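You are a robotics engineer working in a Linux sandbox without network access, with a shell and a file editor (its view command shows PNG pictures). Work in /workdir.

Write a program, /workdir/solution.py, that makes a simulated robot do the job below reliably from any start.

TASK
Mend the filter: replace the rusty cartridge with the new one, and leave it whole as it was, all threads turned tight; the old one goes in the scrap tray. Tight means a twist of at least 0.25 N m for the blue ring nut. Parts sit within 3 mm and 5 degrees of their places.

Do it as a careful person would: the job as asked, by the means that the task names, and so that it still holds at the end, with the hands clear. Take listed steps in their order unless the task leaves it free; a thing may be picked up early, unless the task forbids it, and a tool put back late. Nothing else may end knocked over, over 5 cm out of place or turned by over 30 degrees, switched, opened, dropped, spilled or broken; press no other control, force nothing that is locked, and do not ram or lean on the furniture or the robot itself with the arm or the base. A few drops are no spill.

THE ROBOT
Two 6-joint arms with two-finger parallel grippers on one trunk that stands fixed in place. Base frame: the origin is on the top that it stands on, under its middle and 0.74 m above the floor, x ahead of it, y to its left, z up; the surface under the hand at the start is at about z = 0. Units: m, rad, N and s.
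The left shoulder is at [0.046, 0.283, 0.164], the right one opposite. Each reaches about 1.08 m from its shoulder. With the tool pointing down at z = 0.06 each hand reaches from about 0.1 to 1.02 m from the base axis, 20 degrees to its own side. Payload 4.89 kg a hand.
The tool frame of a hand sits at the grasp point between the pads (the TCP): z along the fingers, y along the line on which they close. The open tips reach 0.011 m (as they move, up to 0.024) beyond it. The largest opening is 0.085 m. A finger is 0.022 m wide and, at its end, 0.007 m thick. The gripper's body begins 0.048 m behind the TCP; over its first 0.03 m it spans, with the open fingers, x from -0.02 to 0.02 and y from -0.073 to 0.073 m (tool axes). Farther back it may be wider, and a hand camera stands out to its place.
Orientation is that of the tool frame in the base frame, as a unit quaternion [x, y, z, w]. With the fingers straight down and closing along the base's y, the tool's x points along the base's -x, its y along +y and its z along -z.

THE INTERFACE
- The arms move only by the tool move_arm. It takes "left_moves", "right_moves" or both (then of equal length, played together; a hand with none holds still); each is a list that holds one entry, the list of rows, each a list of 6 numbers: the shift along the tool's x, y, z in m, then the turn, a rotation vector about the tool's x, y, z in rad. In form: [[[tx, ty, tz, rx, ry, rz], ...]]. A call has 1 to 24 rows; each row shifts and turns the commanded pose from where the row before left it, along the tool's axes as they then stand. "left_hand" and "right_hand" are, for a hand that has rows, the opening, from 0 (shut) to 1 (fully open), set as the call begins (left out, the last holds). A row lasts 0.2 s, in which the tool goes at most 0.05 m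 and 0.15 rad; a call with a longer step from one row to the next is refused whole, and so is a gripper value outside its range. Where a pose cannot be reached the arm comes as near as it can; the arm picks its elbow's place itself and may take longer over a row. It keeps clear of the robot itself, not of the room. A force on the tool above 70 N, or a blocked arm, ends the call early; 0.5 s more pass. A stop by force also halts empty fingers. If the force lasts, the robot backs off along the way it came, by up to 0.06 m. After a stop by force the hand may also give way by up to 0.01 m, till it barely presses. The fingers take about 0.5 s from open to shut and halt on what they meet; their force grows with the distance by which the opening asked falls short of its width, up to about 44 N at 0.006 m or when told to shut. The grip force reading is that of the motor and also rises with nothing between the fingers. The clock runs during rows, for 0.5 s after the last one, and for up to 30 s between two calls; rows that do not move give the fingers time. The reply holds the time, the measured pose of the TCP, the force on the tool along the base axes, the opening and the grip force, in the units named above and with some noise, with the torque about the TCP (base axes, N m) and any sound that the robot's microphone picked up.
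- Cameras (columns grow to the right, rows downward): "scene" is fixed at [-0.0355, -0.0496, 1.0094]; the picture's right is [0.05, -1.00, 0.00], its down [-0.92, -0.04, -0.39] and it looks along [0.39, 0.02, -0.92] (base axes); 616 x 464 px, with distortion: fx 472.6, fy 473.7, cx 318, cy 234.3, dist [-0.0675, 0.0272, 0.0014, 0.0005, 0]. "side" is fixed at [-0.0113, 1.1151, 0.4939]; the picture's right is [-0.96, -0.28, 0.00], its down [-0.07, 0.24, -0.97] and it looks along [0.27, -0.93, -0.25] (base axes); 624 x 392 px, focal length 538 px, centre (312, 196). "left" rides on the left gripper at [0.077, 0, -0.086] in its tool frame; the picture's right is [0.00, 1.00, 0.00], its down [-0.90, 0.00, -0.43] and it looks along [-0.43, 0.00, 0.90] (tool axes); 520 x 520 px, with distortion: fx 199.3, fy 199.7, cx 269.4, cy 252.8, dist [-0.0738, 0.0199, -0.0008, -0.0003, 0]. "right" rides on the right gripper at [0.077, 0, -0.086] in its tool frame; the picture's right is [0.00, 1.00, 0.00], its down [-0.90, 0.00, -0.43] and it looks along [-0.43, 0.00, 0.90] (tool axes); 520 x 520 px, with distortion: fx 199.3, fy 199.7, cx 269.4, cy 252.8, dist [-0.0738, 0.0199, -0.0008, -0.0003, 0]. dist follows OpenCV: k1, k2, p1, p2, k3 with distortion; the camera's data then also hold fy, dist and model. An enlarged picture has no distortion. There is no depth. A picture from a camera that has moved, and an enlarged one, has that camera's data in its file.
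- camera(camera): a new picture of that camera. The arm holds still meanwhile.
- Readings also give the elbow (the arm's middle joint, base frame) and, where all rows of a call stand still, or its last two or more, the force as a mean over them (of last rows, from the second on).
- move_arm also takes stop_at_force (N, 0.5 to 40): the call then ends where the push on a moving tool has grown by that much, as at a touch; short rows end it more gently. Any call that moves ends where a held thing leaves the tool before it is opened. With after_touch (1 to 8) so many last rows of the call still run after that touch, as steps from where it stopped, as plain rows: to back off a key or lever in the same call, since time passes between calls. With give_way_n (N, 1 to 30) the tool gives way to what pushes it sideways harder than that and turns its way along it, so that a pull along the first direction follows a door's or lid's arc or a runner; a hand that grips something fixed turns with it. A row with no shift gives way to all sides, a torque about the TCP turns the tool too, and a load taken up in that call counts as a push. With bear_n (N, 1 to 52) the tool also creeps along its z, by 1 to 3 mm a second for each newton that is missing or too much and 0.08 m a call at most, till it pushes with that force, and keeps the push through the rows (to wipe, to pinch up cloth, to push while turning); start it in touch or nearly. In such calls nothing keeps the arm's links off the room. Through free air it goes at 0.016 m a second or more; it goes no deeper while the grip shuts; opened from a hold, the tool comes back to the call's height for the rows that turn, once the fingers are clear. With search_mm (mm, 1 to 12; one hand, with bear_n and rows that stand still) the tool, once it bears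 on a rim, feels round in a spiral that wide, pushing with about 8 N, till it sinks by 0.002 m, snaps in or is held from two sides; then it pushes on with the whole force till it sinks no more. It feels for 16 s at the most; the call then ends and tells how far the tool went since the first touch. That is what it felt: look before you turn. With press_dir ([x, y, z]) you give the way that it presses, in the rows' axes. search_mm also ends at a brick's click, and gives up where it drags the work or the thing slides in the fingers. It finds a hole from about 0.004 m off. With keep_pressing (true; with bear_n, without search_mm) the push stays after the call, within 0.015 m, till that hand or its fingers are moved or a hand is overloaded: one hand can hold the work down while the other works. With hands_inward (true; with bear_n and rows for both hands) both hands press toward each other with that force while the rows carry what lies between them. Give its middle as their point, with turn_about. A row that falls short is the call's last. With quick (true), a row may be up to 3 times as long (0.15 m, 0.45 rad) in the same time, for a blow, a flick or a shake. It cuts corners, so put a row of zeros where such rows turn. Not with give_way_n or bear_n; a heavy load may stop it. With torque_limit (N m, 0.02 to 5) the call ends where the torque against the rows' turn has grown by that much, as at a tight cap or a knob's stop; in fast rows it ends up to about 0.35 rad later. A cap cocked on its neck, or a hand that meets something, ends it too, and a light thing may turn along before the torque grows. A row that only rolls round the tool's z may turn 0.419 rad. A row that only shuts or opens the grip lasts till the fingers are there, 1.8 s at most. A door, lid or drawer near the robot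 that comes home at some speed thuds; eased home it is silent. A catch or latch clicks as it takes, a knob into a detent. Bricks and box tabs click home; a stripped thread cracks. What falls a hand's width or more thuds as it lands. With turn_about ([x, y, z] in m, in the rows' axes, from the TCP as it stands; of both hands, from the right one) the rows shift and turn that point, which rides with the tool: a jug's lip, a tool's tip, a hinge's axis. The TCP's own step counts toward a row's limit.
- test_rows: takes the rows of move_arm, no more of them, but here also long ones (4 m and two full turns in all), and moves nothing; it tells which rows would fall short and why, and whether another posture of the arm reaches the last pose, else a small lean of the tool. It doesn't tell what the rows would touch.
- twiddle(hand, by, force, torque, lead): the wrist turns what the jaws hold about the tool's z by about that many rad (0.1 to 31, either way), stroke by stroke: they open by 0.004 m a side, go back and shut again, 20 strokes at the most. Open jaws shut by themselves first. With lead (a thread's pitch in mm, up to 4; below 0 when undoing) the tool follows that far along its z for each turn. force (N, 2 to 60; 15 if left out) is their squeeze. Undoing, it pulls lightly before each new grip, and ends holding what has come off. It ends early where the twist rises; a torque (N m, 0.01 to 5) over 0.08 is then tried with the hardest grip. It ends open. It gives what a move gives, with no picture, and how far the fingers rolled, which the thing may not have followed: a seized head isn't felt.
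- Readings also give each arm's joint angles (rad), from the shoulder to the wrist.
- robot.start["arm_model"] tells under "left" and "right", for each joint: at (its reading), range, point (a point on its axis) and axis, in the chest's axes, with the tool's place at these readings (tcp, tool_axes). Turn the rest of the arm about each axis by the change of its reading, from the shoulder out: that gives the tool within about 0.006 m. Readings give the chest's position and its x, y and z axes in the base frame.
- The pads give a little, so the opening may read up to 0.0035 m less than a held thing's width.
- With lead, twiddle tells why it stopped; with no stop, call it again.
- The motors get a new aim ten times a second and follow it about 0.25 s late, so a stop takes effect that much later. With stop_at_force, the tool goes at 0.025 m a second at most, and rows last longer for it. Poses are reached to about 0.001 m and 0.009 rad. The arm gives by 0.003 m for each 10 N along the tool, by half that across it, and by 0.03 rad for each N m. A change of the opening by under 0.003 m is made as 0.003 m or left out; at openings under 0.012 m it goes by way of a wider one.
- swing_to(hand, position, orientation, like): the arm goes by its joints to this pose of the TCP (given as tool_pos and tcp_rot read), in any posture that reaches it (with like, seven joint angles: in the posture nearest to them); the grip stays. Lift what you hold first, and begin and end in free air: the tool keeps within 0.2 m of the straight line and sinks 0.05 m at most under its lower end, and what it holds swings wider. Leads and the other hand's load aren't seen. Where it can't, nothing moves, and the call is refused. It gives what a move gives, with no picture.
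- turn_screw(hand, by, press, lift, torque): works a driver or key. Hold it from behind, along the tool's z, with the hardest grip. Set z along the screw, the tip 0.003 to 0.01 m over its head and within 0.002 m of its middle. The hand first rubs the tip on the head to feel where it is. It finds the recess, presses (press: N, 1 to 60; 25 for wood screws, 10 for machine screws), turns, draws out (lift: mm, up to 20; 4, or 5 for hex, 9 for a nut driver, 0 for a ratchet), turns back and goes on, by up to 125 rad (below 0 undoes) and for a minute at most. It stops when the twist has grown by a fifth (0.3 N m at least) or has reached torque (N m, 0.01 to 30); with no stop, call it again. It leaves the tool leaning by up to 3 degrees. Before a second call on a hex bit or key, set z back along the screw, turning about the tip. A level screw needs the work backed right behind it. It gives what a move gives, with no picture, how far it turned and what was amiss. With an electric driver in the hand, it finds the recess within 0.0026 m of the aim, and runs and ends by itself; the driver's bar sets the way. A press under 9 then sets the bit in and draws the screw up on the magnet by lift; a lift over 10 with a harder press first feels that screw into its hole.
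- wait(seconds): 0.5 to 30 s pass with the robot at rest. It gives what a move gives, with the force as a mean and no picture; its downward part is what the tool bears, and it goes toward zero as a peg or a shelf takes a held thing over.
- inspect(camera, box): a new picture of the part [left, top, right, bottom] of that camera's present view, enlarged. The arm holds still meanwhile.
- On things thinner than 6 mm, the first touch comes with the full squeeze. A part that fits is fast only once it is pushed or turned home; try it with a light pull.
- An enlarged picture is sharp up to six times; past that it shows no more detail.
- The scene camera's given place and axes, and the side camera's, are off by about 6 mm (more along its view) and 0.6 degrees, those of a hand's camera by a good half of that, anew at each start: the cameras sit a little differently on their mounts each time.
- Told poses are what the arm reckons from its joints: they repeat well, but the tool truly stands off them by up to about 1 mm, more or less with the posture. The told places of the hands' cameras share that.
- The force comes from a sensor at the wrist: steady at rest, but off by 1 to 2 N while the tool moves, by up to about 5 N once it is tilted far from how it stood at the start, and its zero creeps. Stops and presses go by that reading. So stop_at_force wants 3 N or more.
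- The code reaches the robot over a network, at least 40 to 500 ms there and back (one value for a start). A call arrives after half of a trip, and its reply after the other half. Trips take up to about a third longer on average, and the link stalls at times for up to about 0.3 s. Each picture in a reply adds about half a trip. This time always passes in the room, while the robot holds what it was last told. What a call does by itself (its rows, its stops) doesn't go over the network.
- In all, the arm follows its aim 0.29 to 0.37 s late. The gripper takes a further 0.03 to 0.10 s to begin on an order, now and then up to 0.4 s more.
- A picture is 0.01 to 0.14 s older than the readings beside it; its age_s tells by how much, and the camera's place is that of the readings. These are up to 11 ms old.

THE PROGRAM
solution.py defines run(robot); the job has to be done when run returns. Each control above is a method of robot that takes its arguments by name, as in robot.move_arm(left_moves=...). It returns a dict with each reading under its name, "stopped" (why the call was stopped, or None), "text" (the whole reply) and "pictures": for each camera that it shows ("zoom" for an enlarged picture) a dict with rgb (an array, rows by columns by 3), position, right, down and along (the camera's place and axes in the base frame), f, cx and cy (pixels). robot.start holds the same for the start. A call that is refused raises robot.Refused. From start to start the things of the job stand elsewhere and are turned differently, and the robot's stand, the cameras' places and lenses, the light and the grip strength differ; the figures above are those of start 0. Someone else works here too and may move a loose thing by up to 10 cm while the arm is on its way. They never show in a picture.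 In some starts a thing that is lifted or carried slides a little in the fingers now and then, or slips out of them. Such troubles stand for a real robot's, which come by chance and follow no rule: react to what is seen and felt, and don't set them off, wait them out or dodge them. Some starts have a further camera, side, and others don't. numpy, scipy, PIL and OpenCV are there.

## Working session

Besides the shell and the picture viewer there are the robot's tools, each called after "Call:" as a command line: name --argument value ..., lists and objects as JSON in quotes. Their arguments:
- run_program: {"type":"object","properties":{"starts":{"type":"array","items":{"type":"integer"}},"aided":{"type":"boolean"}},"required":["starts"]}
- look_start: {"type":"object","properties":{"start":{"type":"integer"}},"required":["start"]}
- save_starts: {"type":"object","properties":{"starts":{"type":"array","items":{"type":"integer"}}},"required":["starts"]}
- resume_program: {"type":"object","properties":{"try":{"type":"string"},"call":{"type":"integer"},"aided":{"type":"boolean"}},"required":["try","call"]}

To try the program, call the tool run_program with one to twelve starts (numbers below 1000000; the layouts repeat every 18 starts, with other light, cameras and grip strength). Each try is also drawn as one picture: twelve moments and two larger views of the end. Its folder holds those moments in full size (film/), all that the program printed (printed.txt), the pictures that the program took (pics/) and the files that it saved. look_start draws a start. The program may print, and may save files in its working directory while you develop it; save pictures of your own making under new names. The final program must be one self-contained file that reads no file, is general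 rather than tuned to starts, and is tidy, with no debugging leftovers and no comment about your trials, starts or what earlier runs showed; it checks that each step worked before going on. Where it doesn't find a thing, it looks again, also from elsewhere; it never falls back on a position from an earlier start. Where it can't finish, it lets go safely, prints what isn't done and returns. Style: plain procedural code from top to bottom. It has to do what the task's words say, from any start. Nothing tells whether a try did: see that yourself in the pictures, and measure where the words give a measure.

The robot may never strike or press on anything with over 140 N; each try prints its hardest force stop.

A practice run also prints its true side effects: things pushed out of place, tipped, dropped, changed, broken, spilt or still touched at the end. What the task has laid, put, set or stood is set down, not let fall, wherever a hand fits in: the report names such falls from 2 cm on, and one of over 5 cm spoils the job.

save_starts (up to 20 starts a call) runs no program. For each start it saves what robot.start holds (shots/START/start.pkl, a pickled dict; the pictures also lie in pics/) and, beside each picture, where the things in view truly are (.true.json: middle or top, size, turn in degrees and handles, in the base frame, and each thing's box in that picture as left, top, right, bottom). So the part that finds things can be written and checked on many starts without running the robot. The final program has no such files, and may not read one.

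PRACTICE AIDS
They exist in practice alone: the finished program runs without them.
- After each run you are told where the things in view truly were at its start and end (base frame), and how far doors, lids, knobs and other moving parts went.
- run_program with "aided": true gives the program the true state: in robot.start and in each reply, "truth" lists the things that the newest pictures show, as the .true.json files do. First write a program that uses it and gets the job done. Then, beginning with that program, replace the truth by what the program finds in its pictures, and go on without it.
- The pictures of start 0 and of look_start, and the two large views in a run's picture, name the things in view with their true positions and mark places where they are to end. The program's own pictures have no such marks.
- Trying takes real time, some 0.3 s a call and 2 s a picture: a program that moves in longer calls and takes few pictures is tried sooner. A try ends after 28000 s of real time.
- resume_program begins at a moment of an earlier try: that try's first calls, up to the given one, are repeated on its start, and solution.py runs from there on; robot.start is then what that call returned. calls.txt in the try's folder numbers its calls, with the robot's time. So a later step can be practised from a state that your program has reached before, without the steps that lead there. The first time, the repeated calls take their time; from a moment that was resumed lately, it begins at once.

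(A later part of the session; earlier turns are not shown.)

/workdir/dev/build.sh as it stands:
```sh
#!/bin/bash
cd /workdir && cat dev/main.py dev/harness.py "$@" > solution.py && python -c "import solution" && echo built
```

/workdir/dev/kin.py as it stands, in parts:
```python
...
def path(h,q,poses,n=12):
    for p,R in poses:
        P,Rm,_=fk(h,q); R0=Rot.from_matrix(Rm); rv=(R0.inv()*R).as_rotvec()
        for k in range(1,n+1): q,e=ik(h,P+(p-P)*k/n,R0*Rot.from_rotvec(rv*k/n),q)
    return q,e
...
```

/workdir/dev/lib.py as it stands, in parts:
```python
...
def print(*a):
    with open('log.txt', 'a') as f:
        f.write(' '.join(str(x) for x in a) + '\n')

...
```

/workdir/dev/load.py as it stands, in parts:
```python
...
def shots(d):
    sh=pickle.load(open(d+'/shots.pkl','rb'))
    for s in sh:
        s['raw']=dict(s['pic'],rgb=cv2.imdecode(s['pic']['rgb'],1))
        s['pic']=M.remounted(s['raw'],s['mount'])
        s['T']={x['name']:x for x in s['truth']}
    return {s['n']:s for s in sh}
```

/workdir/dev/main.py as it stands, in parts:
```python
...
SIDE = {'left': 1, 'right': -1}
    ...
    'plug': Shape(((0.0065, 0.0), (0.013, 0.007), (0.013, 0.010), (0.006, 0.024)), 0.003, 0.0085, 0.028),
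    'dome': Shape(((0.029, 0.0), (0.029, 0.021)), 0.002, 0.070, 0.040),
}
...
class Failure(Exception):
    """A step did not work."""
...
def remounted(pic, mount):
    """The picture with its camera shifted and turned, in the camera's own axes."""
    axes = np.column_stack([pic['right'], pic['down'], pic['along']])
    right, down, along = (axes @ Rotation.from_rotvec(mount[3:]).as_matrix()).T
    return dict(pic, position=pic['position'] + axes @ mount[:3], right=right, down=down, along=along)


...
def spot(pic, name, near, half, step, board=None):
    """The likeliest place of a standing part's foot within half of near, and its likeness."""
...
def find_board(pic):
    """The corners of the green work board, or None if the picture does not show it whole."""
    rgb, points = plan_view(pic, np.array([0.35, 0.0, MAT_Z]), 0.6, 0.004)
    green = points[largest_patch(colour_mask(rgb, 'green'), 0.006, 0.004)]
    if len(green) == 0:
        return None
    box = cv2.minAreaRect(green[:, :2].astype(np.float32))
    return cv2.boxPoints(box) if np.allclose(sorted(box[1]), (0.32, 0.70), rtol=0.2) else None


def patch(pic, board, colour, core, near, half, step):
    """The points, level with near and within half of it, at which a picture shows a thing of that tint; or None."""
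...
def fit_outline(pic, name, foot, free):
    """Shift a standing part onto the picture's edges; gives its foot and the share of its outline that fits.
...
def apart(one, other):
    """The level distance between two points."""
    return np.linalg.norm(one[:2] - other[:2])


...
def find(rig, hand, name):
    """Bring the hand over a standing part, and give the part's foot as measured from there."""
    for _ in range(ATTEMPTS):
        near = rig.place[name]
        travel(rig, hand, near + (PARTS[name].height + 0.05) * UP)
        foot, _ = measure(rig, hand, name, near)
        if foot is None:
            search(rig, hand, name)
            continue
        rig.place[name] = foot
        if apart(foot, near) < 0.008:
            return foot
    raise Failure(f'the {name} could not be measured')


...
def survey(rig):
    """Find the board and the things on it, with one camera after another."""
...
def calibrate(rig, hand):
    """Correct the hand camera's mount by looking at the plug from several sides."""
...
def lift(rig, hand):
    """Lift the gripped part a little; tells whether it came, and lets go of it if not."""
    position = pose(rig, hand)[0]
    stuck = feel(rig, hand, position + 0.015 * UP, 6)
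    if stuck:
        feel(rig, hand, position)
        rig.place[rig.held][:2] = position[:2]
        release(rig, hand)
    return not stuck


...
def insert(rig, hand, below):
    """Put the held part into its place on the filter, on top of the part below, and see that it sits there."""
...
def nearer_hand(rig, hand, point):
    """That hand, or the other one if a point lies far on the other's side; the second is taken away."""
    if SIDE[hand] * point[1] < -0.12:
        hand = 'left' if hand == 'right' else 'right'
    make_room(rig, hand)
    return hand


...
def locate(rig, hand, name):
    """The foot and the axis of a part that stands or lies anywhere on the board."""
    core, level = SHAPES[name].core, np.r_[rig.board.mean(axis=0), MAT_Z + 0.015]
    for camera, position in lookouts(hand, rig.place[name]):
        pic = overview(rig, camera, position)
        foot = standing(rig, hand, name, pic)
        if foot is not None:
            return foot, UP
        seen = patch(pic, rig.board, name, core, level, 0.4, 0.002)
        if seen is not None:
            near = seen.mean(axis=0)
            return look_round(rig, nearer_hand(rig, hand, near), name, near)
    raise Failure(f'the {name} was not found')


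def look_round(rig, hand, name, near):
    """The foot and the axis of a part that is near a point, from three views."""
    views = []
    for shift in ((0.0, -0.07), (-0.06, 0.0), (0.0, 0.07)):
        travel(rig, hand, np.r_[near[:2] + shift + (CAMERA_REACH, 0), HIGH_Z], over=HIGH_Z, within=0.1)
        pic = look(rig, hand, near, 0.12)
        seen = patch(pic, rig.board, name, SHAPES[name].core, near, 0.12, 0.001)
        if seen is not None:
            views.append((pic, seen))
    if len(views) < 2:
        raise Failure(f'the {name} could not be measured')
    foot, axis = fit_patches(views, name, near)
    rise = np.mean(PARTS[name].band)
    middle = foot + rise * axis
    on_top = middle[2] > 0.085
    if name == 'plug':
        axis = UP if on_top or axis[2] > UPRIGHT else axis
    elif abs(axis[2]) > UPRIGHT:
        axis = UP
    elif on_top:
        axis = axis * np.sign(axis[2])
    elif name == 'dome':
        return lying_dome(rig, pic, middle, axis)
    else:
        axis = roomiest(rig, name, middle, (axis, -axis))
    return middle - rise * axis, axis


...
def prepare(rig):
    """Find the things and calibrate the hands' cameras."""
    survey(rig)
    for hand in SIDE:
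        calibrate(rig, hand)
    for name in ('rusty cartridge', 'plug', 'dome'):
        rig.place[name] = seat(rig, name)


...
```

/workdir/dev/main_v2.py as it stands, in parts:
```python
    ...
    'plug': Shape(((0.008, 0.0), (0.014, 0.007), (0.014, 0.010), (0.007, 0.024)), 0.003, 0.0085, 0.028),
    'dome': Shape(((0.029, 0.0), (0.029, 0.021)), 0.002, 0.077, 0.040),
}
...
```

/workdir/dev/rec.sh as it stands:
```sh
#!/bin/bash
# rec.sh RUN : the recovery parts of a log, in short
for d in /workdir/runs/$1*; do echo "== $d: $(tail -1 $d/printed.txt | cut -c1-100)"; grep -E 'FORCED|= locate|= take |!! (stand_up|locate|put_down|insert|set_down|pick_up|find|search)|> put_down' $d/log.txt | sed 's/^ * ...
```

```bash
cd /workdir; python - <<'E'
p='dev/main.py'
s=open(p).read()
a='''        rig.place[rig.held][:2] = position[:2]
'''
assert s.count(a)==1
s=s.replace(a,'')
open(p,'w').write(s)
E
cat dev/load.py; cat > dev/t_seat.py <<'E'
import glob,pickle,cv2,numpy as np,sys
sys.path.insert(0,'/workdir/dev')
import main as m
for d in sorted(glob.glob('/workdir/runs/022_*'))+[f'/workdir/runs/026_start{k}' for k in (43,46,49,52,55)]:
    sh=pickle.load(open(d+'/shots.pkl','rb'))
    s=sh[-1]
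    pic=dict(s['pic'],rgb=cv2.imdecode(s['pic']['rgb'],1))
    pic=m.remounted(pic,s['mount'])
    out=[]
    for z in (0.048,0.056):
        near=np.r_[s['axis'][:2],z]
        foot,score=m.spot(pic,'dome',near,0.03,0.001)
        foot,share=m.fit_outline(pic,'dome',foot,2)
        out.append(f'z{z} score {score:.2f} share {share:.2f} off {1000*m.apart(foot,near):.1f}')
    print(d[-12:],*out)
E
python dev/t_seat.py
```

```text
import pickle,glob,cv2,numpy as np,os
import main as M
def shots(d):
    sh=pickle.load(open(d+'/shots.pkl','rb'))
    for s in sh:
        s['raw']=dict(s['pic'],rgb=cv2.imdecode(s['pic']['rgb'],1))
        s['pic']=M.remounted(s['raw'],s['mount'])
        s['T']={x['name']:x for x in s['truth']}
    return {s['n']:s for s in sh}
022_start200 z0.048 score 0.68 share 0.81 off 0.3 z0.056 score 0.68 share 0.61 off 1.2
022_start201 z0.048 score 0.66 share 0.80 off 0.8 z0.056 score 0.65 share 0.62 off 1.4
022_start202 z0.048 score 0.65 share 0.80 off 0.4 z0.056 score 0.65 share 0.63 off 1.3
022_start203 z0.048 score 0.68 share 0.81 off 0.4 z0.056 score 0.66 share 0.56 off 1.3
022_start204 z0.048 score 0.67 share 0.82 off 0.8 z0.056 score 0.67 share 0.59 off 1.7
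022_start205 z0.048 score 0.67 share 0.82 off 1.0 z0.056 score 0.66 share 0.65 off 2.0
022_start206 z0.048 score 0.66 share 0.79 off 0.4 z0.056 score 0.66 share 0.59 off 1.4
022_start207 z0.048 score 0.66 share 0.79 off 1.0 z0.056 score 0.66 share 0.63 off 1.3
/026_start43 z0.048 score 0.64 share 0.78 off 0.5 z0.056 score 0.65 share 0.64 off 1.7
/026_start46 z0.048 score 0.66 share 0.80 off 0.5 z0.056 score 0.66 share 0.62 off 1.3
/026_start49 z0.048 score 0.65 share 0.77 off 1.0 z0.056 score 0.66 share 0.61 off 2.2
/026_start52 z0.048 score 0.66 share 0.80 off 0.7 z0.056 score 0.65 share 0.62 off 1.7
/026_start55 z0.048 score 0.63 share 0.83 off 1.0 z0.056 score 0.62 share 0.64 off 2.2
```

```bash
cd /workdir; dev/build.sh dev/force.py
```

```text
built
```

Call:
run_program --starts '[47,53,56,57,58,59,60,61,62,63]' --aided true

```text
start 47: the program ran to its end; ended at 881 s after 438 calls; force stops 0; side effects: none; picture: runs/027_start47/film.png
truly, at the start (base frame, m): new cartridge middle [0.245, 0.198, 0.045], turned 157.0 degrees; red end plug middle [0.3, 0.005, 0.124], turned -90.0 degrees; clear filter dome middle [0.3, 0.005, 0.1], turned -90.0 degrees; blue ring nut middle [0.3, 0.005, 0.058], turned -90.0 degrees; rusty cartridge middle [0.3, 0.005, 0.086], turned -90.0 degrees; scrap tray top [0.305, -0.22, 0.016], turned -90.0 degrees; water filter leaflet middle [0.622, 0.005, 0.133], turned -90.0 degrees; water filter work board middle [0.35, 0.005, 0.011], turned -90.0 degrees; scrap tray middle [0.305, -0.22, 0.027], turned -90.0 degrees; brass filter head middle [0.3, 0.005, 0.042], turned -90.0 degrees
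truly, at the end (base frame, m): new cartridge middle [0.3, 0.005, 0.086], turned -131.0 degrees; red end plug middle [0.3, 0.004, 0.124], turned -86.0 degrees; clear filter dome middle [0.301, 0.005, 0.1], turned 48.0 degrees; blue ring nut middle [0.3, 0.005, 0.058], turned 160.0 degrees; rusty cartridge middle [0.313, -0.22, 0.049], turned -89.0 degrees; scrap tray top [0.305, -0.22, 0.016], turned -90.0 degrees; scrap tray middle [0.305, -0.22, 0.027], turned -90.0 degrees
Trouble: the dome slipped out of the fingers
Trouble: the new cartridge slipped out of the fingers
Trouble: the dome slipped out of the fingers

start 53: the program ran to its end; ended at 799 s after 367 calls; force stops 0; side effects: none; picture: runs/027_start53/film.png
truly, at the start (base frame, m): new cartridge middle [0.226, 0.193, 0.045], turned 16.0 degrees; red end plug middle [0.3, 0.005, 0.124], turned -90.0 degrees; clear filter dome middle [0.3, 0.005, 0.1], turned -90.0 degrees; blue ring nut middle [0.3, 0.005, 0.058], turned -90.0 degrees; rusty cartridge middle [0.3, 0.005, 0.086], turned -90.0 degrees; scrap tray top [0.305, -0.22, 0.016], turned -90.0 degrees; water filter leaflet middle [0.624, 0.015, 0.133], turned -90.0 degrees; water filter work board middle [0.35, 0.005, 0.011], turned -90.0 degrees; brass filter head middle [0.3, 0.005, 0.042], turned -90.0 degrees; scrap tray middle [0.305, -0.22, 0.027], turned -90.0 degrees
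truly, at the end (base frame, m): new cartridge middle [0.299, 0.006, 0.086], turned 15.0 degrees; red end plug middle [0.299, 0.006, 0.124], turned -90.0 degrees; clear filter dome middle [0.299, 0.006, 0.099], turned -94.0 degrees; blue ring nut middle [0.299, 0.006, 0.058], turned 39.0 degrees; rusty cartridge middle [0.311, -0.219, 0.049], turned -89.0 degrees; scrap tray top [0.304, -0.219, 0.016], turned -90.0 degrees; scrap tray middle [0.304, -0.219, 0.027], turned -90.0 degrees
Trouble: the new cartridge does not go into its place

start 56: the program ran to its end; ended at 437 s after 218 calls; force stops 0; side effects: none; picture: runs/027_start56/film.png
truly, at the start (base frame, m): new cartridge middle [0.246, 0.184, 0.045], turned -30.0 degrees; red end plug middle [0.3, -0.045, 0.124], turned -90.0 degrees; clear filter dome middle [0.3, -0.045, 0.1], turned -90.0 degrees; blue ring nut middle [0.3, -0.045, 0.058], turned -90.0 degrees; rusty cartridge middle [0.3, -0.045, 0.086], turned -90.0 degrees; scrap tray top [0.305, -0.27, 0.016], turned -90.0 degrees; water filter leaflet middle [0.622, -0.045, 0.133], turned -90.0 degrees; scrap tray middle [0.305, -0.27, 0.027], turned -90.0 degrees; water filter work board middle [0.35, -0.045, 0.011], turned -90.0 degrees; brass filter head middle [0.3, -0.045, 0.042], turned -90.0 degrees
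truly, at the end (base frame, m): new cartridge middle [0.246, 0.184, 0.045], turned -30.0 degrees; red end plug middle [0.299, -0.045, 0.124], turned -90.0 degrees; clear filter dome middle [0.409, -0.107, 0.042], turned -108.0 degrees; blue ring nut middle [0.414, -0.108, 0.042], turned -172.0 degrees; rusty cartridge middle [0.299, -0.044, 0.086], turned -90.0 degrees; scrap tray top [0.305, -0.27, 0.016], turned -90.0 degrees; scrap tray middle [0.305, -0.27, 0.027], turned -90.0 degrees
Trouble: the dome slipped out of the fingers
Trouble: the dome was not gripped
Trouble: the dome was not gripped
Trouble: the dome was not gripped
Trouble: the dome was not gripped
Not done: take off the dome; take off the plug; put the rusty cartridge in the tray; fit the new cartridge; fit the plug; fit the dome; screw the ring nut tight

start 57: the program ran to its end; ended at 509 s after 342 calls; force stops 0; side effects: inlet fresh on the floor; picture: runs/027_start57/film.png
truly, at the start (base frame, m): new cartridge middle [0.183, 0.2, 0.045], turned -50.0 degrees; red end plug middle [0.25, 0.055, 0.124], turned -90.0 degrees; clear filter dome middle [0.25, 0.055, 0.1], turned -90.0 degrees; blue ring nut middle [0.25, 0.055, 0.058], turned -90.0 degrees; rusty cartridge middle [0.25, 0.055, 0.086], turned -90.0 degrees; scrap tray top [0.255, -0.17, 0.016], turned -90.0 degrees; water filter leaflet middle [0.571, -0.027, 0.133], turned -90.0 degrees; water filter work board middle [0.3, 0.055, 0.011], turned -90.0 degrees; brass filter head middle [0.25, 0.055, 0.042], turned -90.0 degrees
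truly, at the end (base frame, m): new cartridge middle [-0.419, 0.107, -0.726], turned -162.0 degrees; red end plug middle [0.391, 0.091, 0.024], turned -75.0 degrees; clear filter dome middle [0.381, -0.065, 0.058], turned -89.0 degrees; blue ring nut middle [0.38, -0.065, 0.023], turned -34.0 degrees; rusty cartridge middle [0.267, -0.171, 0.03], turned -90.0 degrees; scrap tray top [0.255, -0.17, 0.016], turned -90.0 degrees; scrap tray middle [0.255, -0.17, 0.027], turned -90.0 degrees
Trouble: the rusty cartridge slipped out of the fingers
Trouble: the new cartridge slipped out of the fingers
Trouble: the left hand cannot reach [0.225 0.455 0.25 ]
Trouble: the left hand cannot reach [0.225 0.453 0.25 ]
Trouble: the left hand cannot reach [0.225 0.454 0.25 ]
Trouble: the left hand cannot reach [0.225 0.454 0.25 ]
Not done: fit the new cartridge; fit the plug; fit the dome; screw the ring nut tight

start 58: the program ran to its end; ended at 932 s after 462 calls; force stops 0; side effects: none; picture: runs/027_start58/film.png
truly, at the start (base frame, m): new cartridge middle [0.205, 0.228, 0.045], turned 136.0 degrees; red end plug middle [0.3, 0.055, 0.124], turned -90.0 degrees; clear filter dome middle [0.3, 0.055, 0.1], turned -90.0 degrees; blue ring nut middle [0.3, 0.055, 0.058], turned -90.0 degrees; rusty cartridge middle [0.3, 0.055, 0.086], turned -90.0 degrees; scrap tray top [0.305, -0.17, 0.016], turned -90.0 degrees; water filter leaflet middle [0.626, 0.056, 0.133], turned -91.0 degrees; scrap tray middle [0.305, -0.17, 0.027], turned -90.0 degrees; water filter work board middle [0.35, 0.055, 0.011], turned -90.0 degrees; brass filter head middle [0.3, 0.055, 0.042], turned -90.0 degrees
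truly, at the end (base frame, m): new cartridge middle [0.299, 0.055, 0.086], turned 134.0 degrees; red end plug middle [0.299, 0.055, 0.124], turned 72.0 degrees; clear filter dome middle [0.3, 0.055, 0.099], turned -90.0 degrees; blue ring nut middle [0.299, 0.055, 0.058], turned 42.0 degrees; rusty cartridge middle [0.307, -0.17, 0.049], turned -110.0 degrees; scrap tray top [0.304, -0.17, 0.016], turned -90.0 degrees; scrap tray middle [0.304, -0.17, 0.027], turned -90.0 degrees
Trouble: the rusty cartridge slipped out of the fingers
Trouble: the new cartridge does not go into its place
Trouble: the plug slipped out of the fingers

start 59: the program ran to its end; ended at 407 s after 250 calls; force stops 0; side effects: none; picture: runs/027_start59/film.png
truly, at the start (base frame, m): new cartridge middle [0.21, 0.172, 0.045], turned 16.0 degrees; red end plug middle [0.25, -0.045, 0.124], turned -90.0 degrees; clear filter dome middle [0.25, -0.045, 0.1], turned -90.0 degrees; blue ring nut middle [0.25, -0.045, 0.058], turned -90.0 degrees; rusty cartridge middle [0.25, -0.045, 0.086], turned -90.0 degrees; scrap tray top [0.255, -0.27, 0.016], turned -90.0 degrees; water filter leaflet middle [0.572, -0.045, 0.133], turned -90.0 degrees; scrap tray middle [0.255, -0.27, 0.027], turned -90.0 degrees
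truly, at the end (base frame, m): new cartridge middle [0.21, 0.105, 0.026], turned 21.0 degrees; red end plug middle [0.391, -0.011, 0.024], turned -89.0 degrees; clear filter dome middle [0.38, -0.165, 0.058], turned -89.0 degrees; blue ring nut middle [0.38, -0.165, 0.023], turned -31.0 degrees; rusty cartridge middle [0.264, -0.271, 0.049], turned -89.0 degrees; scrap tray top [0.255, -0.27, 0.016], turned -90.0 degrees; boot dryer key middle [0.586, 0.69, 0.19], slid to -0.0 (shut 0.0, open 0.004); scrap tray middle [0.255, -0.27, 0.027], turned -90.0 degrees
truly, parts that move: boot dryer key slides from 0 (shut) to 4 (open) mm: -0 at the start, -0 to -0 on the way, -0 at the end
Trouble: the new cartridge slipped out of the fingers
Trouble: the new cartridge could not be measured
Trouble: the new cartridge could not be measured
Trouble: the new cartridge could not be measured
Trouble: the new cartridge could not be measured
Not done: fit the new cartridge; fit the plug; fit the dome; screw the ring nut tight

start 60: the program ran to its end; ended at 365 s after 217 calls; force stops 0; side effects: none; picture: runs/027_start60/film.png
truly, at the start (base frame, m): new cartridge middle [0.269, 0.159, 0.045], turned -136.0 degrees; red end plug middle [0.3, 0.005, 0.124], turned -90.0 degrees; clear filter dome middle [0.3, 0.005, 0.1], turned -90.0 degrees; blue ring nut middle [0.3, 0.005, 0.058], turned -90.0 degrees; rusty cartridge middle [0.3, 0.005, 0.086], turned -90.0 degrees; scrap tray top [0.305, -0.22, 0.016], turned -90.0 degrees; water filter leaflet middle [0.622, 0.005, 0.133], turned -90.0 degrees; water filter work board middle [0.35, 0.005, 0.011], turned -90.0 degrees; brass filter head middle [0.3, 0.005, 0.042], turned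 -90.0 degrees; scrap tray middle [0.305, -0.22, 0.027], turned -90.0 degrees
truly, at the end (base frame, m): new cartridge middle [0.269, 0.159, 0.045], turned -136.0 degrees; red end plug middle [0.3, 0.005, 0.124], turned -90.0 degrees; clear filter dome middle [0.387, -0.043, 0.051], turned -128.0 degrees; blue ring nut middle [0.398, -0.058, 0.023], turned -175.0 degrees; rusty cartridge middle [0.3, 0.006, 0.086], turned -90.0 degrees; scrap tray top [0.305, -0.22, 0.016], turned -90.0 degrees; scrap tray middle [0.305, -0.22, 0.027], turned -90.0 degrees
Trouble: the dome slipped out of the fingers
Trouble: there is no room to grip the dome
Trouble: there is no room to grip the dome
Trouble: there is no room to grip the dome
Trouble: there is no room to grip the dome
Not done: take off the dome; take off the plug; put the rusty cartridge in the tray; fit the new cartridge; fit the plug; fit the dome; screw the ring nut tight

start 61: the program ran to its end; ended at 658 s after 401 calls; force stops 0; side effects: none; picture: runs/027_start61/film.png
truly, at the start (base frame, m): new cartridge middle [0.179, 0.19, 0.045], turned 122.0 degrees; red end plug middle [0.25, 0.055, 0.124], turned -90.0 degrees; clear filter dome middle [0.25, 0.055, 0.1], turned -90.0 degrees; blue ring nut middle [0.25, 0.055, 0.058], turned -90.0 degrees; rusty cartridge middle [0.25, 0.055, 0.086], turned -90.0 degrees; scrap tray top [0.255, -0.17, 0.016], turned -90.0 degrees; water filter leaflet middle [0.572, 0.055, 0.133], turned -90.0 degrees; scrap tray middle [0.255, -0.17, 0.027], turned -90.0 degrees; brass filter head middle [0.25, 0.055, 0.042], turned -90.0 degrees; water filter work board middle [0.3, 0.055, 0.011], turned -90.0 degrees
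truly, at the end (base frame, m): new cartridge middle [0.25, 0.054, 0.086], turned -54.0 degrees; red end plug middle [0.467, 0.099, 0.019], turned -78.0 degrees; clear filter dome middle [0.38, -0.065, 0.058], turned 20.0 degrees; blue ring nut middle [0.381, -0.064, 0.023], turned 88.0 degrees; rusty cartridge middle [0.262, -0.169, 0.049], turned -89.0 degrees; scrap tray top [0.255, -0.17, 0.016], turned -90.0 degrees; scrap tray middle [0.255, -0.17, 0.027], turned -90.0 degrees
Trouble: the dome slipped out of the fingers
Trouble: the new cartridge slipped out of the fingers
Trouble: the plug slipped out of the fingers
Trouble: the plug was not found
Trouble: the plug was not found
Trouble: the plug was not found
Trouble: the plug was not found
Not done: fit the plug; fit the dome; screw the ring nut tight

start 62: the program ran to its end; ended at 731 s after 387 calls; force stops 0; side effects: none; picture: runs/027_start62/film.png
truly, at the start (base frame, m): new cartridge middle [0.253, 0.215, 0.045], turned -162.0 degrees; red end plug middle [0.3, 0.005, 0.124], turned -90.0 degrees; clear filter dome middle [0.3, 0.005, 0.1], turned -90.0 degrees; blue ring nut middle [0.3, 0.005, 0.058], turned -90.0 degrees; rusty cartridge middle [0.3, 0.005, 0.086], turned -90.0 degrees; scrap tray top [0.305, -0.22, 0.016], turned -90.0 degrees; water filter leaflet middle [0.628, 0.023, 0.133], turned -90.0 degrees
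truly, at the end (base frame, m): new cartridge middle [0.3, 0.005, 0.086], turned 50.0 degrees; red end plug middle [0.3, 0.005, 0.124], turned -92.0 degrees; clear filter dome middle [0.3, 0.005, 0.1], turned -89.0 degrees; blue ring nut middle [0.3, 0.005, 0.058], turned 44.0 degrees; rusty cartridge middle [0.313, -0.22, 0.049], turned -89.0 degrees; scrap tray top [0.305, -0.22, 0.016], turned -90.0 degrees; scrap tray middle [0.305, -0.22, 0.027], turned -90.0 degrees; boot dryer key middle [0.636, 0.74, 0.19], slid to -0.0 (shut 0.0, open 0.004)
truly, parts that move: boot dryer key slides from 0 (shut) to 4 (open) mm: -0 at the start, -0 to -0 on the way, -0 at the end
Trouble: the new cartridge slipped out of the fingers

start 63: the program ran to its end; ended at 524 s after 270 calls; force stops 0; side effects: none; picture: runs/027_start63/film.png
truly, at the start (base frame, m): new cartridge middle [0.218, 0.222, 0.045], turned 131.0 degrees; red end plug middle [0.3, 0.005, 0.124], turned -90.0 degrees; clear filter dome middle [0.3, 0.005, 0.1], turned -90.0 degrees; blue ring nut middle [0.3, 0.005, 0.058], turned -90.0 degrees; rusty cartridge middle [0.3, 0.005, 0.086], turned -90.0 degrees; scrap tray top [0.305, -0.22, 0.016], turned -90.0 degrees; water filter leaflet middle [0.631, 0.007, 0.133], turned -89.0 degrees; scrap tray middle [0.305, -0.22, 0.027], turned -90.0 degrees
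truly, at the end (base frame, m): new cartridge middle [0.218, 0.222, 0.045], turned 131.0 degrees; red end plug middle [0.326, -0.033, 0.03], turned 129.0 degrees; clear filter dome middle [0.43, -0.115, 0.058], turned -88.0 degrees; blue ring nut middle [0.43, -0.115, 0.023], turned -33.0 degrees; rusty cartridge middle [0.299, 0.006, 0.086], turned -91.0 degrees; scrap tray top [0.305, -0.22, 0.016], turned -90.0 degrees; scrap tray middle [0.305, -0.22, 0.027], turned -90.0 degrees
Trouble: the plug slipped out of the fingers
Trouble: there is no room to grip the plug
Trouble: there is no room to grip the plug
Trouble: there is no room to grip the plug
Trouble: there is no room to grip the plug
Not done: take off the plug; put the rusty cartridge in the tray; fit the new cartridge; fit the plug; fit the dome; screw the ring nut tight
```

```bash
cd /workdir; dev/rec.sh 027 150 | awk '/^==/{p=($0 ~ /start(56|57|59|60|61|63)/)} p' | uniq | cut -c1-130; for s in 59 57; do L=runs/027_start$s/log.txt; n=$(grep -n 'FORCED DROP new' $L | head -1 | cut -d: -f1); sed -n "$n,\$p" $L | sed 's/^ *//; s/ cartridge//g' | sed -E 's/; (red|clear|blue|rusty|brass|water|scrap) \[[^;]*//g' | grep -E 'camera|spot|!!|fit_' | cut -c1-130 | head -16; done
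```

```text
== /workdir/runs/027_start56: Not done: take off the dome; take off the plug; put the rusty cartridge in the tray; fit the new car
FORCED DROP dome False 0.072
!! set_down ('the dome slipped out of the fingers')
= locate right dome -> ([0.364 -0.096 0.046], [0.958 -0.243 -0.149])
!! stand_up ('the dome was not gripped')
= locate right dome -> ([0.364 -0.096 0.046], [0.958 -0.242 -0.149])
!! stand_up ('the dome was not gripped')
= locate right dome -> ([0.365 -0.095 0.046], [0.957 -0.245 -0.149])
!! stand_up ('the dome was not gripped')
= locate right dome -> ([0.364 -0.095 0.046], [0.961 -0.230 -0.149])
!! stand_up ('the dome was not gripped')
== /workdir/runs/027_start57: Not done: fit the new cartridge; fit the plug; fit the dome; screw the ring nut tight
FORCED SLIDE plug False
FORCED DROP rusty False 0.022
= locate right rusty -> ([0.428 0.075 0.024], [0.183 -0.983 -0.000])
= take right rusty [0.436 0.031 0.024] 0.028 [0.183 -0.983 -0.000] 0.000 -> True
> put_down right [0.255 -0.171 0.012] R[0.0 0.0 0.0]
= locate right rusty -> ([0.234 -0.172 0.025], [0.994 -0.010 0.108])
FORCED DROP new True 0.103
!! insert ('the new slipped out of the fingers')
!! locate ('the left hand cannot reach [0.225 0.455 0.25 ]')
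!! locate ('the left hand cannot reach [0.225 0.453 0.25 ]')
!! locate ('the left hand cannot reach [0.225 0.454 0.25 ]')
== /workdir/runs/027_start59: Not done: fit the new cartridge; fit the plug; fit the dome; screw the ring nut tight
FORCED DROP new True 0.078
!! insert ('the new slipped out of the fingers')
!! locate ('the new could not be measured')
== /workdir/runs/027_start60: Not done: take off the dome; take off the plug; put the rusty cartridge in the tray; fit the new car
FORCED DROP dome False 0.016
!! set_down ('the dome slipped out of the fingers')
= locate right dome -> ([0.392 -0.098 0.046], [0.199 0.968 -0.149])
= take right dome [0.406 -0.030 0.036] 0.040 [0.199 0.968 -0.149] -0.349 -> False
!! stand_up ('there is no room to grip the dome')
= locate right dome -> ([0.434 -0.053 0.046], [-0.988 -0.032 -0.149])
= take right dome [0.365 -0.055 0.036] 0.040 [-0.988 -0.032 -0.149] -0.349 -> False
!! stand_up ('there is no room to grip the dome')
= locate right dome -> ([0.428 -0.054 0.046], [-0.988 -0.039 -0.149])
= take right dome [0.359 -0.057 0.036] 0.040 [-0.988 -0.039 -0.149] -0.349 -> False
!! stand_up ('there is no room to grip the dome')
= locate right dome -> ([0.427 -0.059 0.046], [-0.978 0.144 -0.149])
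= take right dome [0.359 -0.049 0.036] 0.040 [-0.978 0.144 -0.149] -0.349 -> False
!! stand_up ('there is no room to grip the dome')
== /workdir/runs/027_start61: Not done: fit the plug; fit the dome; screw the ring nut tight
FORCED DROP dome False 0.085
!! set_down ('the dome slipped out of the fingers')
= locate right dome -> ([0.324 -0.005 0.046], [0.928 -0.340 -0.149])
= take right dome [0.389 -0.028 0.036] 0.040 [0.928 -0.340 -0.149] -0.349 -> True
> put_down right [0.389 -0.085 0.012] R[0.0 70.0 -80.2]
= locate right dome -> ([0.389 -0.085 0.009], [up])
FORCED SLIDE rusty False
FORCED DROP new True 0.064
!! insert ('the new slipped out of the fingers')
= locate left new -> ([0.222 0.124 0.025], [0.182 0.983 -0.000])
= take left new [0.230 0.168 0.025] 0.028 [0.182 0.983 -0.000] -0.349 -> True
> put_down left [0.368 0.294 0.012] R[-0.0 70.0 80.2]
= locate left new -> ([0.365 0.278 0.012], [up])
!! insert ('the plug slipped out of the fingers')
!! locate ('the plug was not found')
== /workdir/runs/027_start63: Not done: take off the plug; put the rusty cartridge in the tray; fit the new cartridge; fit the plu
FORCED DROP plug False 0.009
!! set_down ('the plug slipped out of the fingers')
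= locate right plug -> ([0.326 -0.038 0.035], [0.089 0.527 -0.844])
= take right plug [0.327 -0.033 0.028] 0.028 [0.089 0.527 -0.844] -0.349 -> False
= take right plug [0.328 -0.032 0.025] 0.024 [0.527 -0.089 0.000] -> False
!! stand_up ('there is no room to grip the plug')
= locate right plug -> ([0.327 -0.037 0.036], [0.040 0.449 -0.892])
= take right plug [0.327 -0.033 0.028] 0.028 [0.040 0.449 -0.892] -0.349 -> False
= take right plug [0.327 -0.032 0.025] 0.024 [0.449 -0.040 0.000] -> False
!! stand_up ('there is no room to grip the plug')
= locate right plug -> ([0.327 -0.037 0.036], [0.040 0.449 -0.892])
= take right plug [0.327 -0.033 0.028] 0.028 [0.040 0.449 -0.892] -0.349 -> False
= take right plug [0.327 -0.032 0.025] 0.024 [0.449 -0.040 0.000] -> False
!! stand_up ('there is no room to grip the plug')
= locate right plug -> ([0.326 -0.038 0.035], [0.145 0.530 -0.834])
= take right plug [0.327 -0.033 0.028] 0.028 [0.145 0.530 -0.834] -0.349 -> False
= take right plug [0.328 -0.032 0.025] 0.024 [0.530 -0.145 0.000] -> False
!! stand_up ('there is no room to grip the plug')
!! insert Failure('the new slipped out of the fingers')
!! fit_part Failure('the new slipped out of the fingers')
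#191 camera {'camera': 'left'} new [0.21, 0.105, 0.026] 90
= spot new [0.3120 -0.0300 0.0120] 0.4000 0.0020 -> ([0.2300 -0.0500 0.0120], 0.3628)
#194 inspect {'camera': 'left', 'box': [217, 197, 328, 308]} new [0.21, 0.105, 0.026] 90
= spot new [0.2489 -0.0442 0.0530] 0.0300 0.0010 -> ([0.2339 -0.0742 0.0530], 0.1725)
= fit_outline new [0.2339 -0.0742 0.0530] 2 -> ([0.2341 -0.0745 0.0530], 0.3766)
#197 inspect {'camera': 'left', 'box': [234, 74, 404, 244]} new [0.21, 0.105, 0.026] 90
#199 inspect {'camera': 'left', 'box': [193, 122, 350, 278]} new [0.21, 0.105, 0.026] 90
#201 inspect {'camera': 'left', 'box': [136, 73, 306, 244]} new [0.21, 0.105, 0.026] 90
!! locate Failure('the new could not be measured')
!! recover Failure('the new could not be measured')
#206 camera {'camera': 'left'} new [0.21, 0.105, 0.026] 90
= spot new [0.3120 -0.0300 0.0120] 0.4000 0.0020 -> ([0.2300 -0.0500 0.0120], 0.3535)
#209 inspect {'camera': 'left', 'box': [217, 198, 328, 308]} new [0.21, 0.105, 0.026] 90
= spot new [0.2489 -0.0442 0.0530] 0.0300 0.0010 -> ([0.2329 -0.0162 0.0530], 0.1898)
!! insert Failure('the new slipped out of the fingers')
!! fit_part Failure('the new slipped out of the fingers')
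#226 camera {'camera': 'left'} new [-0.419, 0.107, -0.726] 90
= spot new [0.2940 0.0680 0.0120] 0.4000 0.0020 -> ([0.2260 0.0520 0.0120], 0.3363)
#229 inspect {'camera': 'left', 'box': [212, 203, 322, 313]} new [-0.419, 0.107, -0.726] 90
= spot new [0.2475 0.0553 0.0530] 0.0300 0.0010 -> ([0.2305 0.0843 0.0530], 0.1789)
= fit_outline new [0.2305 0.0843 0.0530] 2 -> ([0.2314 0.0846 0.0530], 0.3506)
#232 camera {'camera': 'left'} new [-0.419, 0.107, -0.726] 90
= spot new [0.2940 0.0680 0.0120] 0.4000 0.0020 -> ([0.2460 0.0840 0.0120], 0.4113)
#235 inspect {'camera': 'left', 'box': [213, 201, 323, 312]} new [-0.419, 0.107, -0.726] 90
= spot new [0.2475 0.0553 0.0530] 0.0300 0.0010 -> ([0.2305 0.0843 0.0530], 0.2064)
= fit_outline new [0.2305 0.0843 0.0530] 2 -> ([0.2313 0.0845 0.0530], 0.3636)
#238 camera {'camera': 'scene'} new [-0.419, 0.107, -0.726] 90
= spot new [0.2940 0.0680 0.0120] 0.4000 0.0020 -> ([0.2500 0.0960 0.0120], 0.2922)
#241 inspect {'camera': 'left', 'box': [213, 202, 324, 312]} new [-0.419, 0.107, -0.726] 90
= spot new [0.2475 0.0553 0.0530] 0.0300 0.0010 -> ([0.2305 0.0843 0.0530], 0.1965)
```

```bash
cd /workdir/dev; cat show.py | head -30; grep -n "camera {\|inspect {" ../runs/027_start56/log.txt | tail -4 | cut -c1-60;  grep -n "camera {\|inspect {" ../runs/027_start60/log.txt | tail -4| cut -c1-60; grep -n "camera {\|inspect {" ../runs/027_start61/log.txt | tail -6| cut -c1-60; grep -n "camera {\|inspect {" ../runs/027_start63/log.txt | tail -4| cut -c1-60
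```

```text
# show.py out cols size run:n,n,... ...
import sys; sys.path.insert(0,'/workdir/dev')
import load,draw,cv2,glob
ims=[]
for a in sys.argv[4:]:
    r,ns=a.split(':'); d=glob.glob('/workdir/runs/'+r+'*')[0]; sh=load.shots(d)
    for n in (sh if ns=='all' else map(int,ns.split(','))):
        im=sh[n]['raw']['rgb'][...,::-1]; s=int(sys.argv[3])/max(im.shape[:2])
        im=cv2.resize(im,None,fx=s,fy=s,interpolation=cv2.INTER_AREA if s<1 else cv2.INTER_CUBIC)
        cv2.putText(im,f"{d.split('/')[-1]} #{n}",(3,14),0,0.45,(0,255,255),1); ims.append(im)
draw.grid(ims,int(sys.argv[2]),sys.argv[1])
303:      #199 inspect {'camera': 'right', 'box': [207, 174,
308:    #202 inspect {'camera': 'right', 'box': [230, 72, 40
310:    #204 inspect {'camera': 'right', 'box': [189, 119, 3
312:    #206 inspect {'camera': 'right', 'box': [131, 71, 30
305:      #198 inspect {'camera': 'right', 'box': [214, 176,
310:    #201 inspect {'camera': 'right', 'box': [234, 75, 40
312:    #203 inspect {'camera': 'right', 'box': [194, 124, 3
314:    #205 inspect {'camera': 'right', 'box': [138, 75, 30
650:    #382 camera {'camera': 'right'} new [0.25, 0.054, 0.
655:      #385 inspect {'camera': 'right', 'box': [212, 201,
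660:    #388 camera {'camera': 'right'} new [0.25, 0.054, 0.
665:      #391 inspect {'camera': 'right', 'box': [213, 200,
670:    #394 camera {'camera': 'scene'} new [0.25, 0.054, 0.
675:      #397 inspect {'camera': 'right', 'box': [209, 198,
379:      #242 inspect {'camera': 'right', 'box': [211, 200,
384:    #245 inspect {'camera': 'right', 'box': [233, 76, 40
386:    #247 inspect {'camera': 'right', 'box': [189, 123, 3
388:    #249 inspect {'camera': 'right', 'box': [135, 74, 30
```

```bash
cd /workdir/dev; python show.py ../m1.png 4 330 027_start56:202,204 027_start60:201,203 027_start63:245,247 027_start61:382,394 027_start59:191,197,199,201
```

```text
(no output)
```

View /workdir/m1.png

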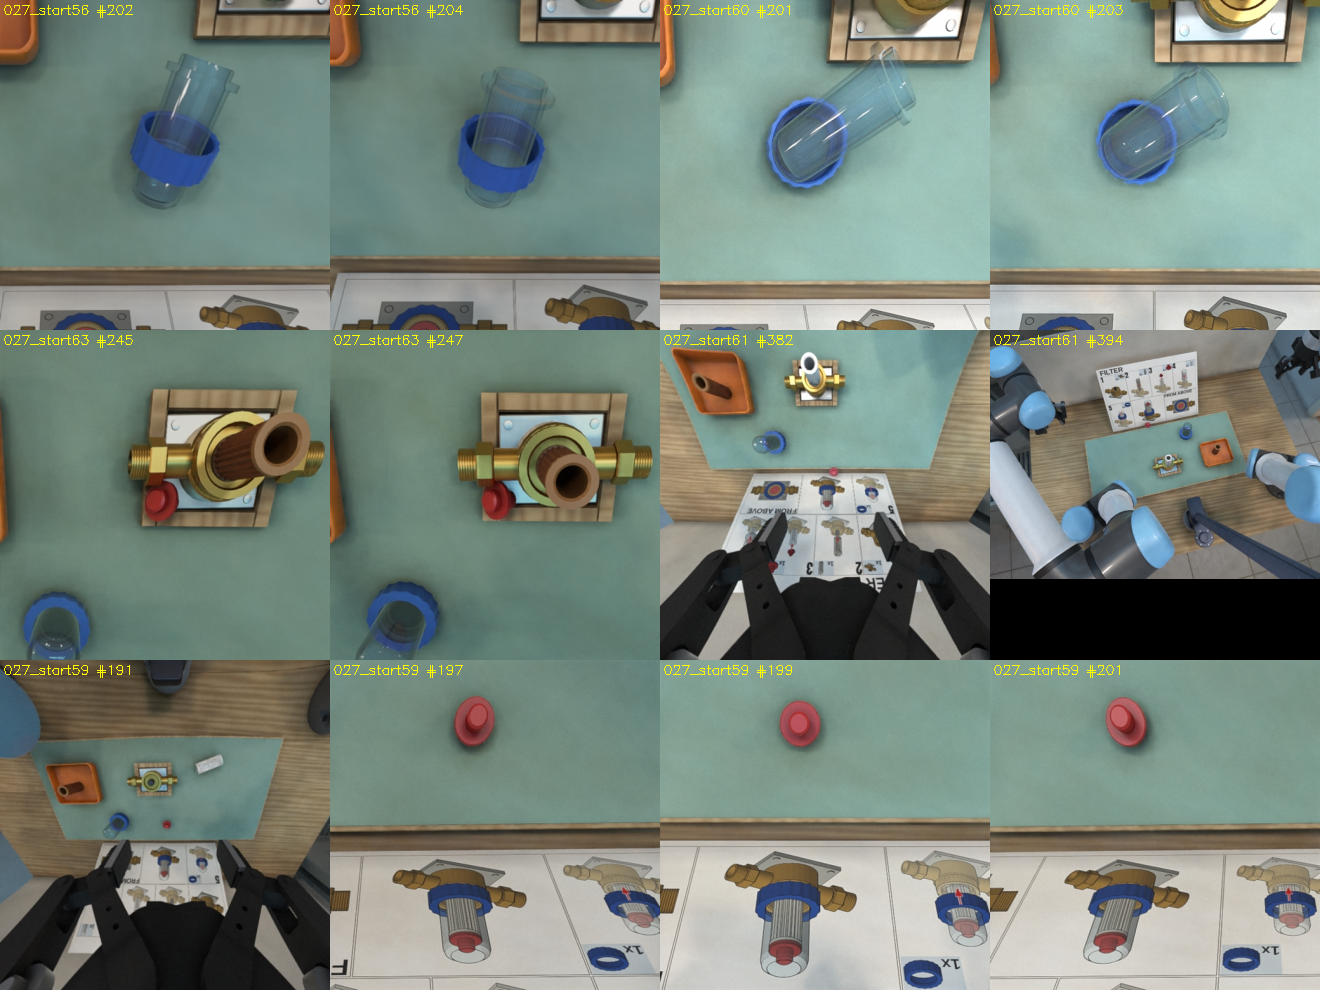

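```bash
cd /workdir/dev; cat > t_board.py <<'E'
import glob,pickle,numpy as np
for d in sorted(glob.glob('/workdir/runs/02[67]_*')):
    sh=pickle.load(open(d+'/shots.pkl','rb'))
    s0=[s for s in sh if s['axis'] is not None][0]
    s1=[s for s in sh if 'dome' in s['place']][0]
    T=[x for s in sh for x in s['truth'] if 'board' in x['name']][0]
    c=np.array(T['centre'][:2])
    true=c+np.array([[-.16,-.35],[-.16,.35],[.16,.35],[.16,-.35]])
    def err(b): return max(np.abs(b-t).max(axis=1).min() for t in true)
    b=s0['board']; b2=b+(s1['axis']-s0['axis'])[:2]
    print(d[-7:],round(1000*err(b)),round(1000*err(b2)), np.round(1000*(b2[:,0].max()-true[:,0].max())), np.round(1000*(b2.mean(0)-c)))
E
python t_board.py; cd ..; L=runs/027_start61/log.txt; n=$(grep -n 'plug slipped' $L | head -1 | cut -d: -f1); sed -n "$((n-10)),$((n+5))p" $L | sed 's/^ *//; s/ cartridge//g' | sed -E 's/; (new|clear|blue|rusty|brass|water|scrap) \[[^;]*//g' | cut -c1-250
```

```text
start43 10 9 1.0 [ 5. -2.]
start46 16 9 -2.0 [0. 1.]
start47 16 12 -6.0 [-1. -1.]
start49 25 11 1.0 [ 3. -3.]
start50 13 13 4.0 [3. 1.]
start51 15 9 -2.0 [ 1. -1.]
start52 25 7 -1.0 [ 3. -5.]
start53 9 7 1.0 [-3.  2.]
start54 17 10 -2.0 [1. 3.]
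start55 13 12 4.0 [5. 1.]
start47 16 12 -6.0 [-1. -1.]
start53 9 7 1.0 [-3.  2.]
start56 13 7 3.0 [1. 2.]
start57 15 5 -1.0 [-1.  3.]
start58 16 7 -5.0 [1. 0.]
start59 15 5 -1.0 [-3.  5.]
start60 9 9 -5.0 [-5. -1.]
start61 9 9 -3.0 [ 3. -1.]
start62 32 29 -5.0 [-17.  -0.]
start63 15 9 -3.0 [3. 1.]
= find right plug -> [0.3899 0.0897 0.0120]
#312 t534 r 2 [0.3893 0.0903 0.0717] R[0.0 0.0 0.0] F [0.7 1.0 0.3] Tz -0.01 w 0.0388 gf 0.1 {'right_hand': 0.459} 
#313 t535 r 2 [0.3900 0.0901 0.0705] R[0.0 0.0 0.0] F [1.0 0.7 0.0] Tz 0.0 w 0.0388 gf 0.0 {'right_hand': 0.459} 
#314 t537 r 7 [0.3904 0.0891 0.0483] R[0.0 0.0 0.0] F [0.3 0.9 0.4] Tz 0.0 w 0.0388 gf 0.2 {'stop_at_force': 6} 
#315 t538 r 4 [0.3904 0.0891 0.0483] R[0.0 0.0 0.0] F [-0.2 0.9 0.6] Tz 0.0 w 0.0139 gf 19.9 {'right_hand': 0.094} 
#316 t540 r 5 [0.3902 0.0895 0.0625] R[0.0 0.0 0.0] F [0.0 1.7 -0.9] Tz 0.0 w 0.0139 gf 19.7 {'stop_at_force': 6} 
= pick_up right plug -> True
> insert right new
#317 t542 r 6 [0.3900 0.0891 0.1807] R[0.3 -0.2 0.1] F [-0.1 0.2 -0.4] Tz 0.0 w 0.0075 gf 0.0  ['stopped in row 6 (right hand): the held thing left the tool; the commanded pose is now the measured one']
truth new [0.25, 0.054, 0.086] 0; red [0.467, 0.099, 0.019] 8
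!! insert Failure('the plug slipped out of the fingers')
!! fit_part Failure('the plug slipped out of the fingers')
> let_go 
#318 t543 r 2 [0.3901 0.0891 0.1807] R[0.2 -0.2 -0.0] F [-0.1 0.3 -0.6] Tz 0.0 w 0.0228 gf 0.0 {'right_hand': 0.265} 
#319 t545 r 4 [0.3900 0.0892 0.2495] R[0.2 -0.2 -0.0] F [0.6 0.6 -0.5] Tz -0.01 w 0.0228 gf 0.1  
> recover right plug
```

```bash
cd /workdir; python - <<'E'
p='dev/main.py'
s=open(p).read()
def rep(a,b):
    global s
    assert s.count(a)==1,(s.count(a),a)
    s=s.replace(a,b)
rep("0.002, 0.070, 0.040),","0.002, 0.077, 0.040),")
rep('''    """Find the things and calibrate the hands' cameras."""
    survey(rig)
    for hand in SIDE:
        calibrate(rig, hand)
''','''    """Find the things, calibrate the hands' cameras, and correct the board's place by the filter's."""
    survey(rig)
    rough = rig.axis
    for hand in SIDE:
        calibrate(rig, hand)
    rig.board = rig.board + (rig.axis - rough)[:2]
''')
rep('''        seen = patch(pic, rig.board, name, core, level, 0.4, 0.002)
        if seen is not None:
            near = seen.mean(axis=0)
            return look_round(rig, nearer_hand(rig, hand, near), name, near)
''','''        seen = patch(pic, rig.board, name, core, level, 0.4, 0.002)
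        found = None if seen is None else look_round(rig, hand, name, seen.mean(axis=0))
        if found:
            return found
''')
rep('''    """The foot and the axis of a part that is near a point, from three views."""
    views = []
''','''    """The foot and the axis of a part that is near a point, from three views; None if they do not show it."""
    hand, views = nearer_hand(rig, hand, near), []
''')
rep('''        raise Failure(f'the {name} could not be measured')
    foot, axis = fit_patches''','''        return None
    foot, axis = fit_patches''')
open(p,'w').write(s)
E
dev/build.sh dev/force.py
```

```text
built
```

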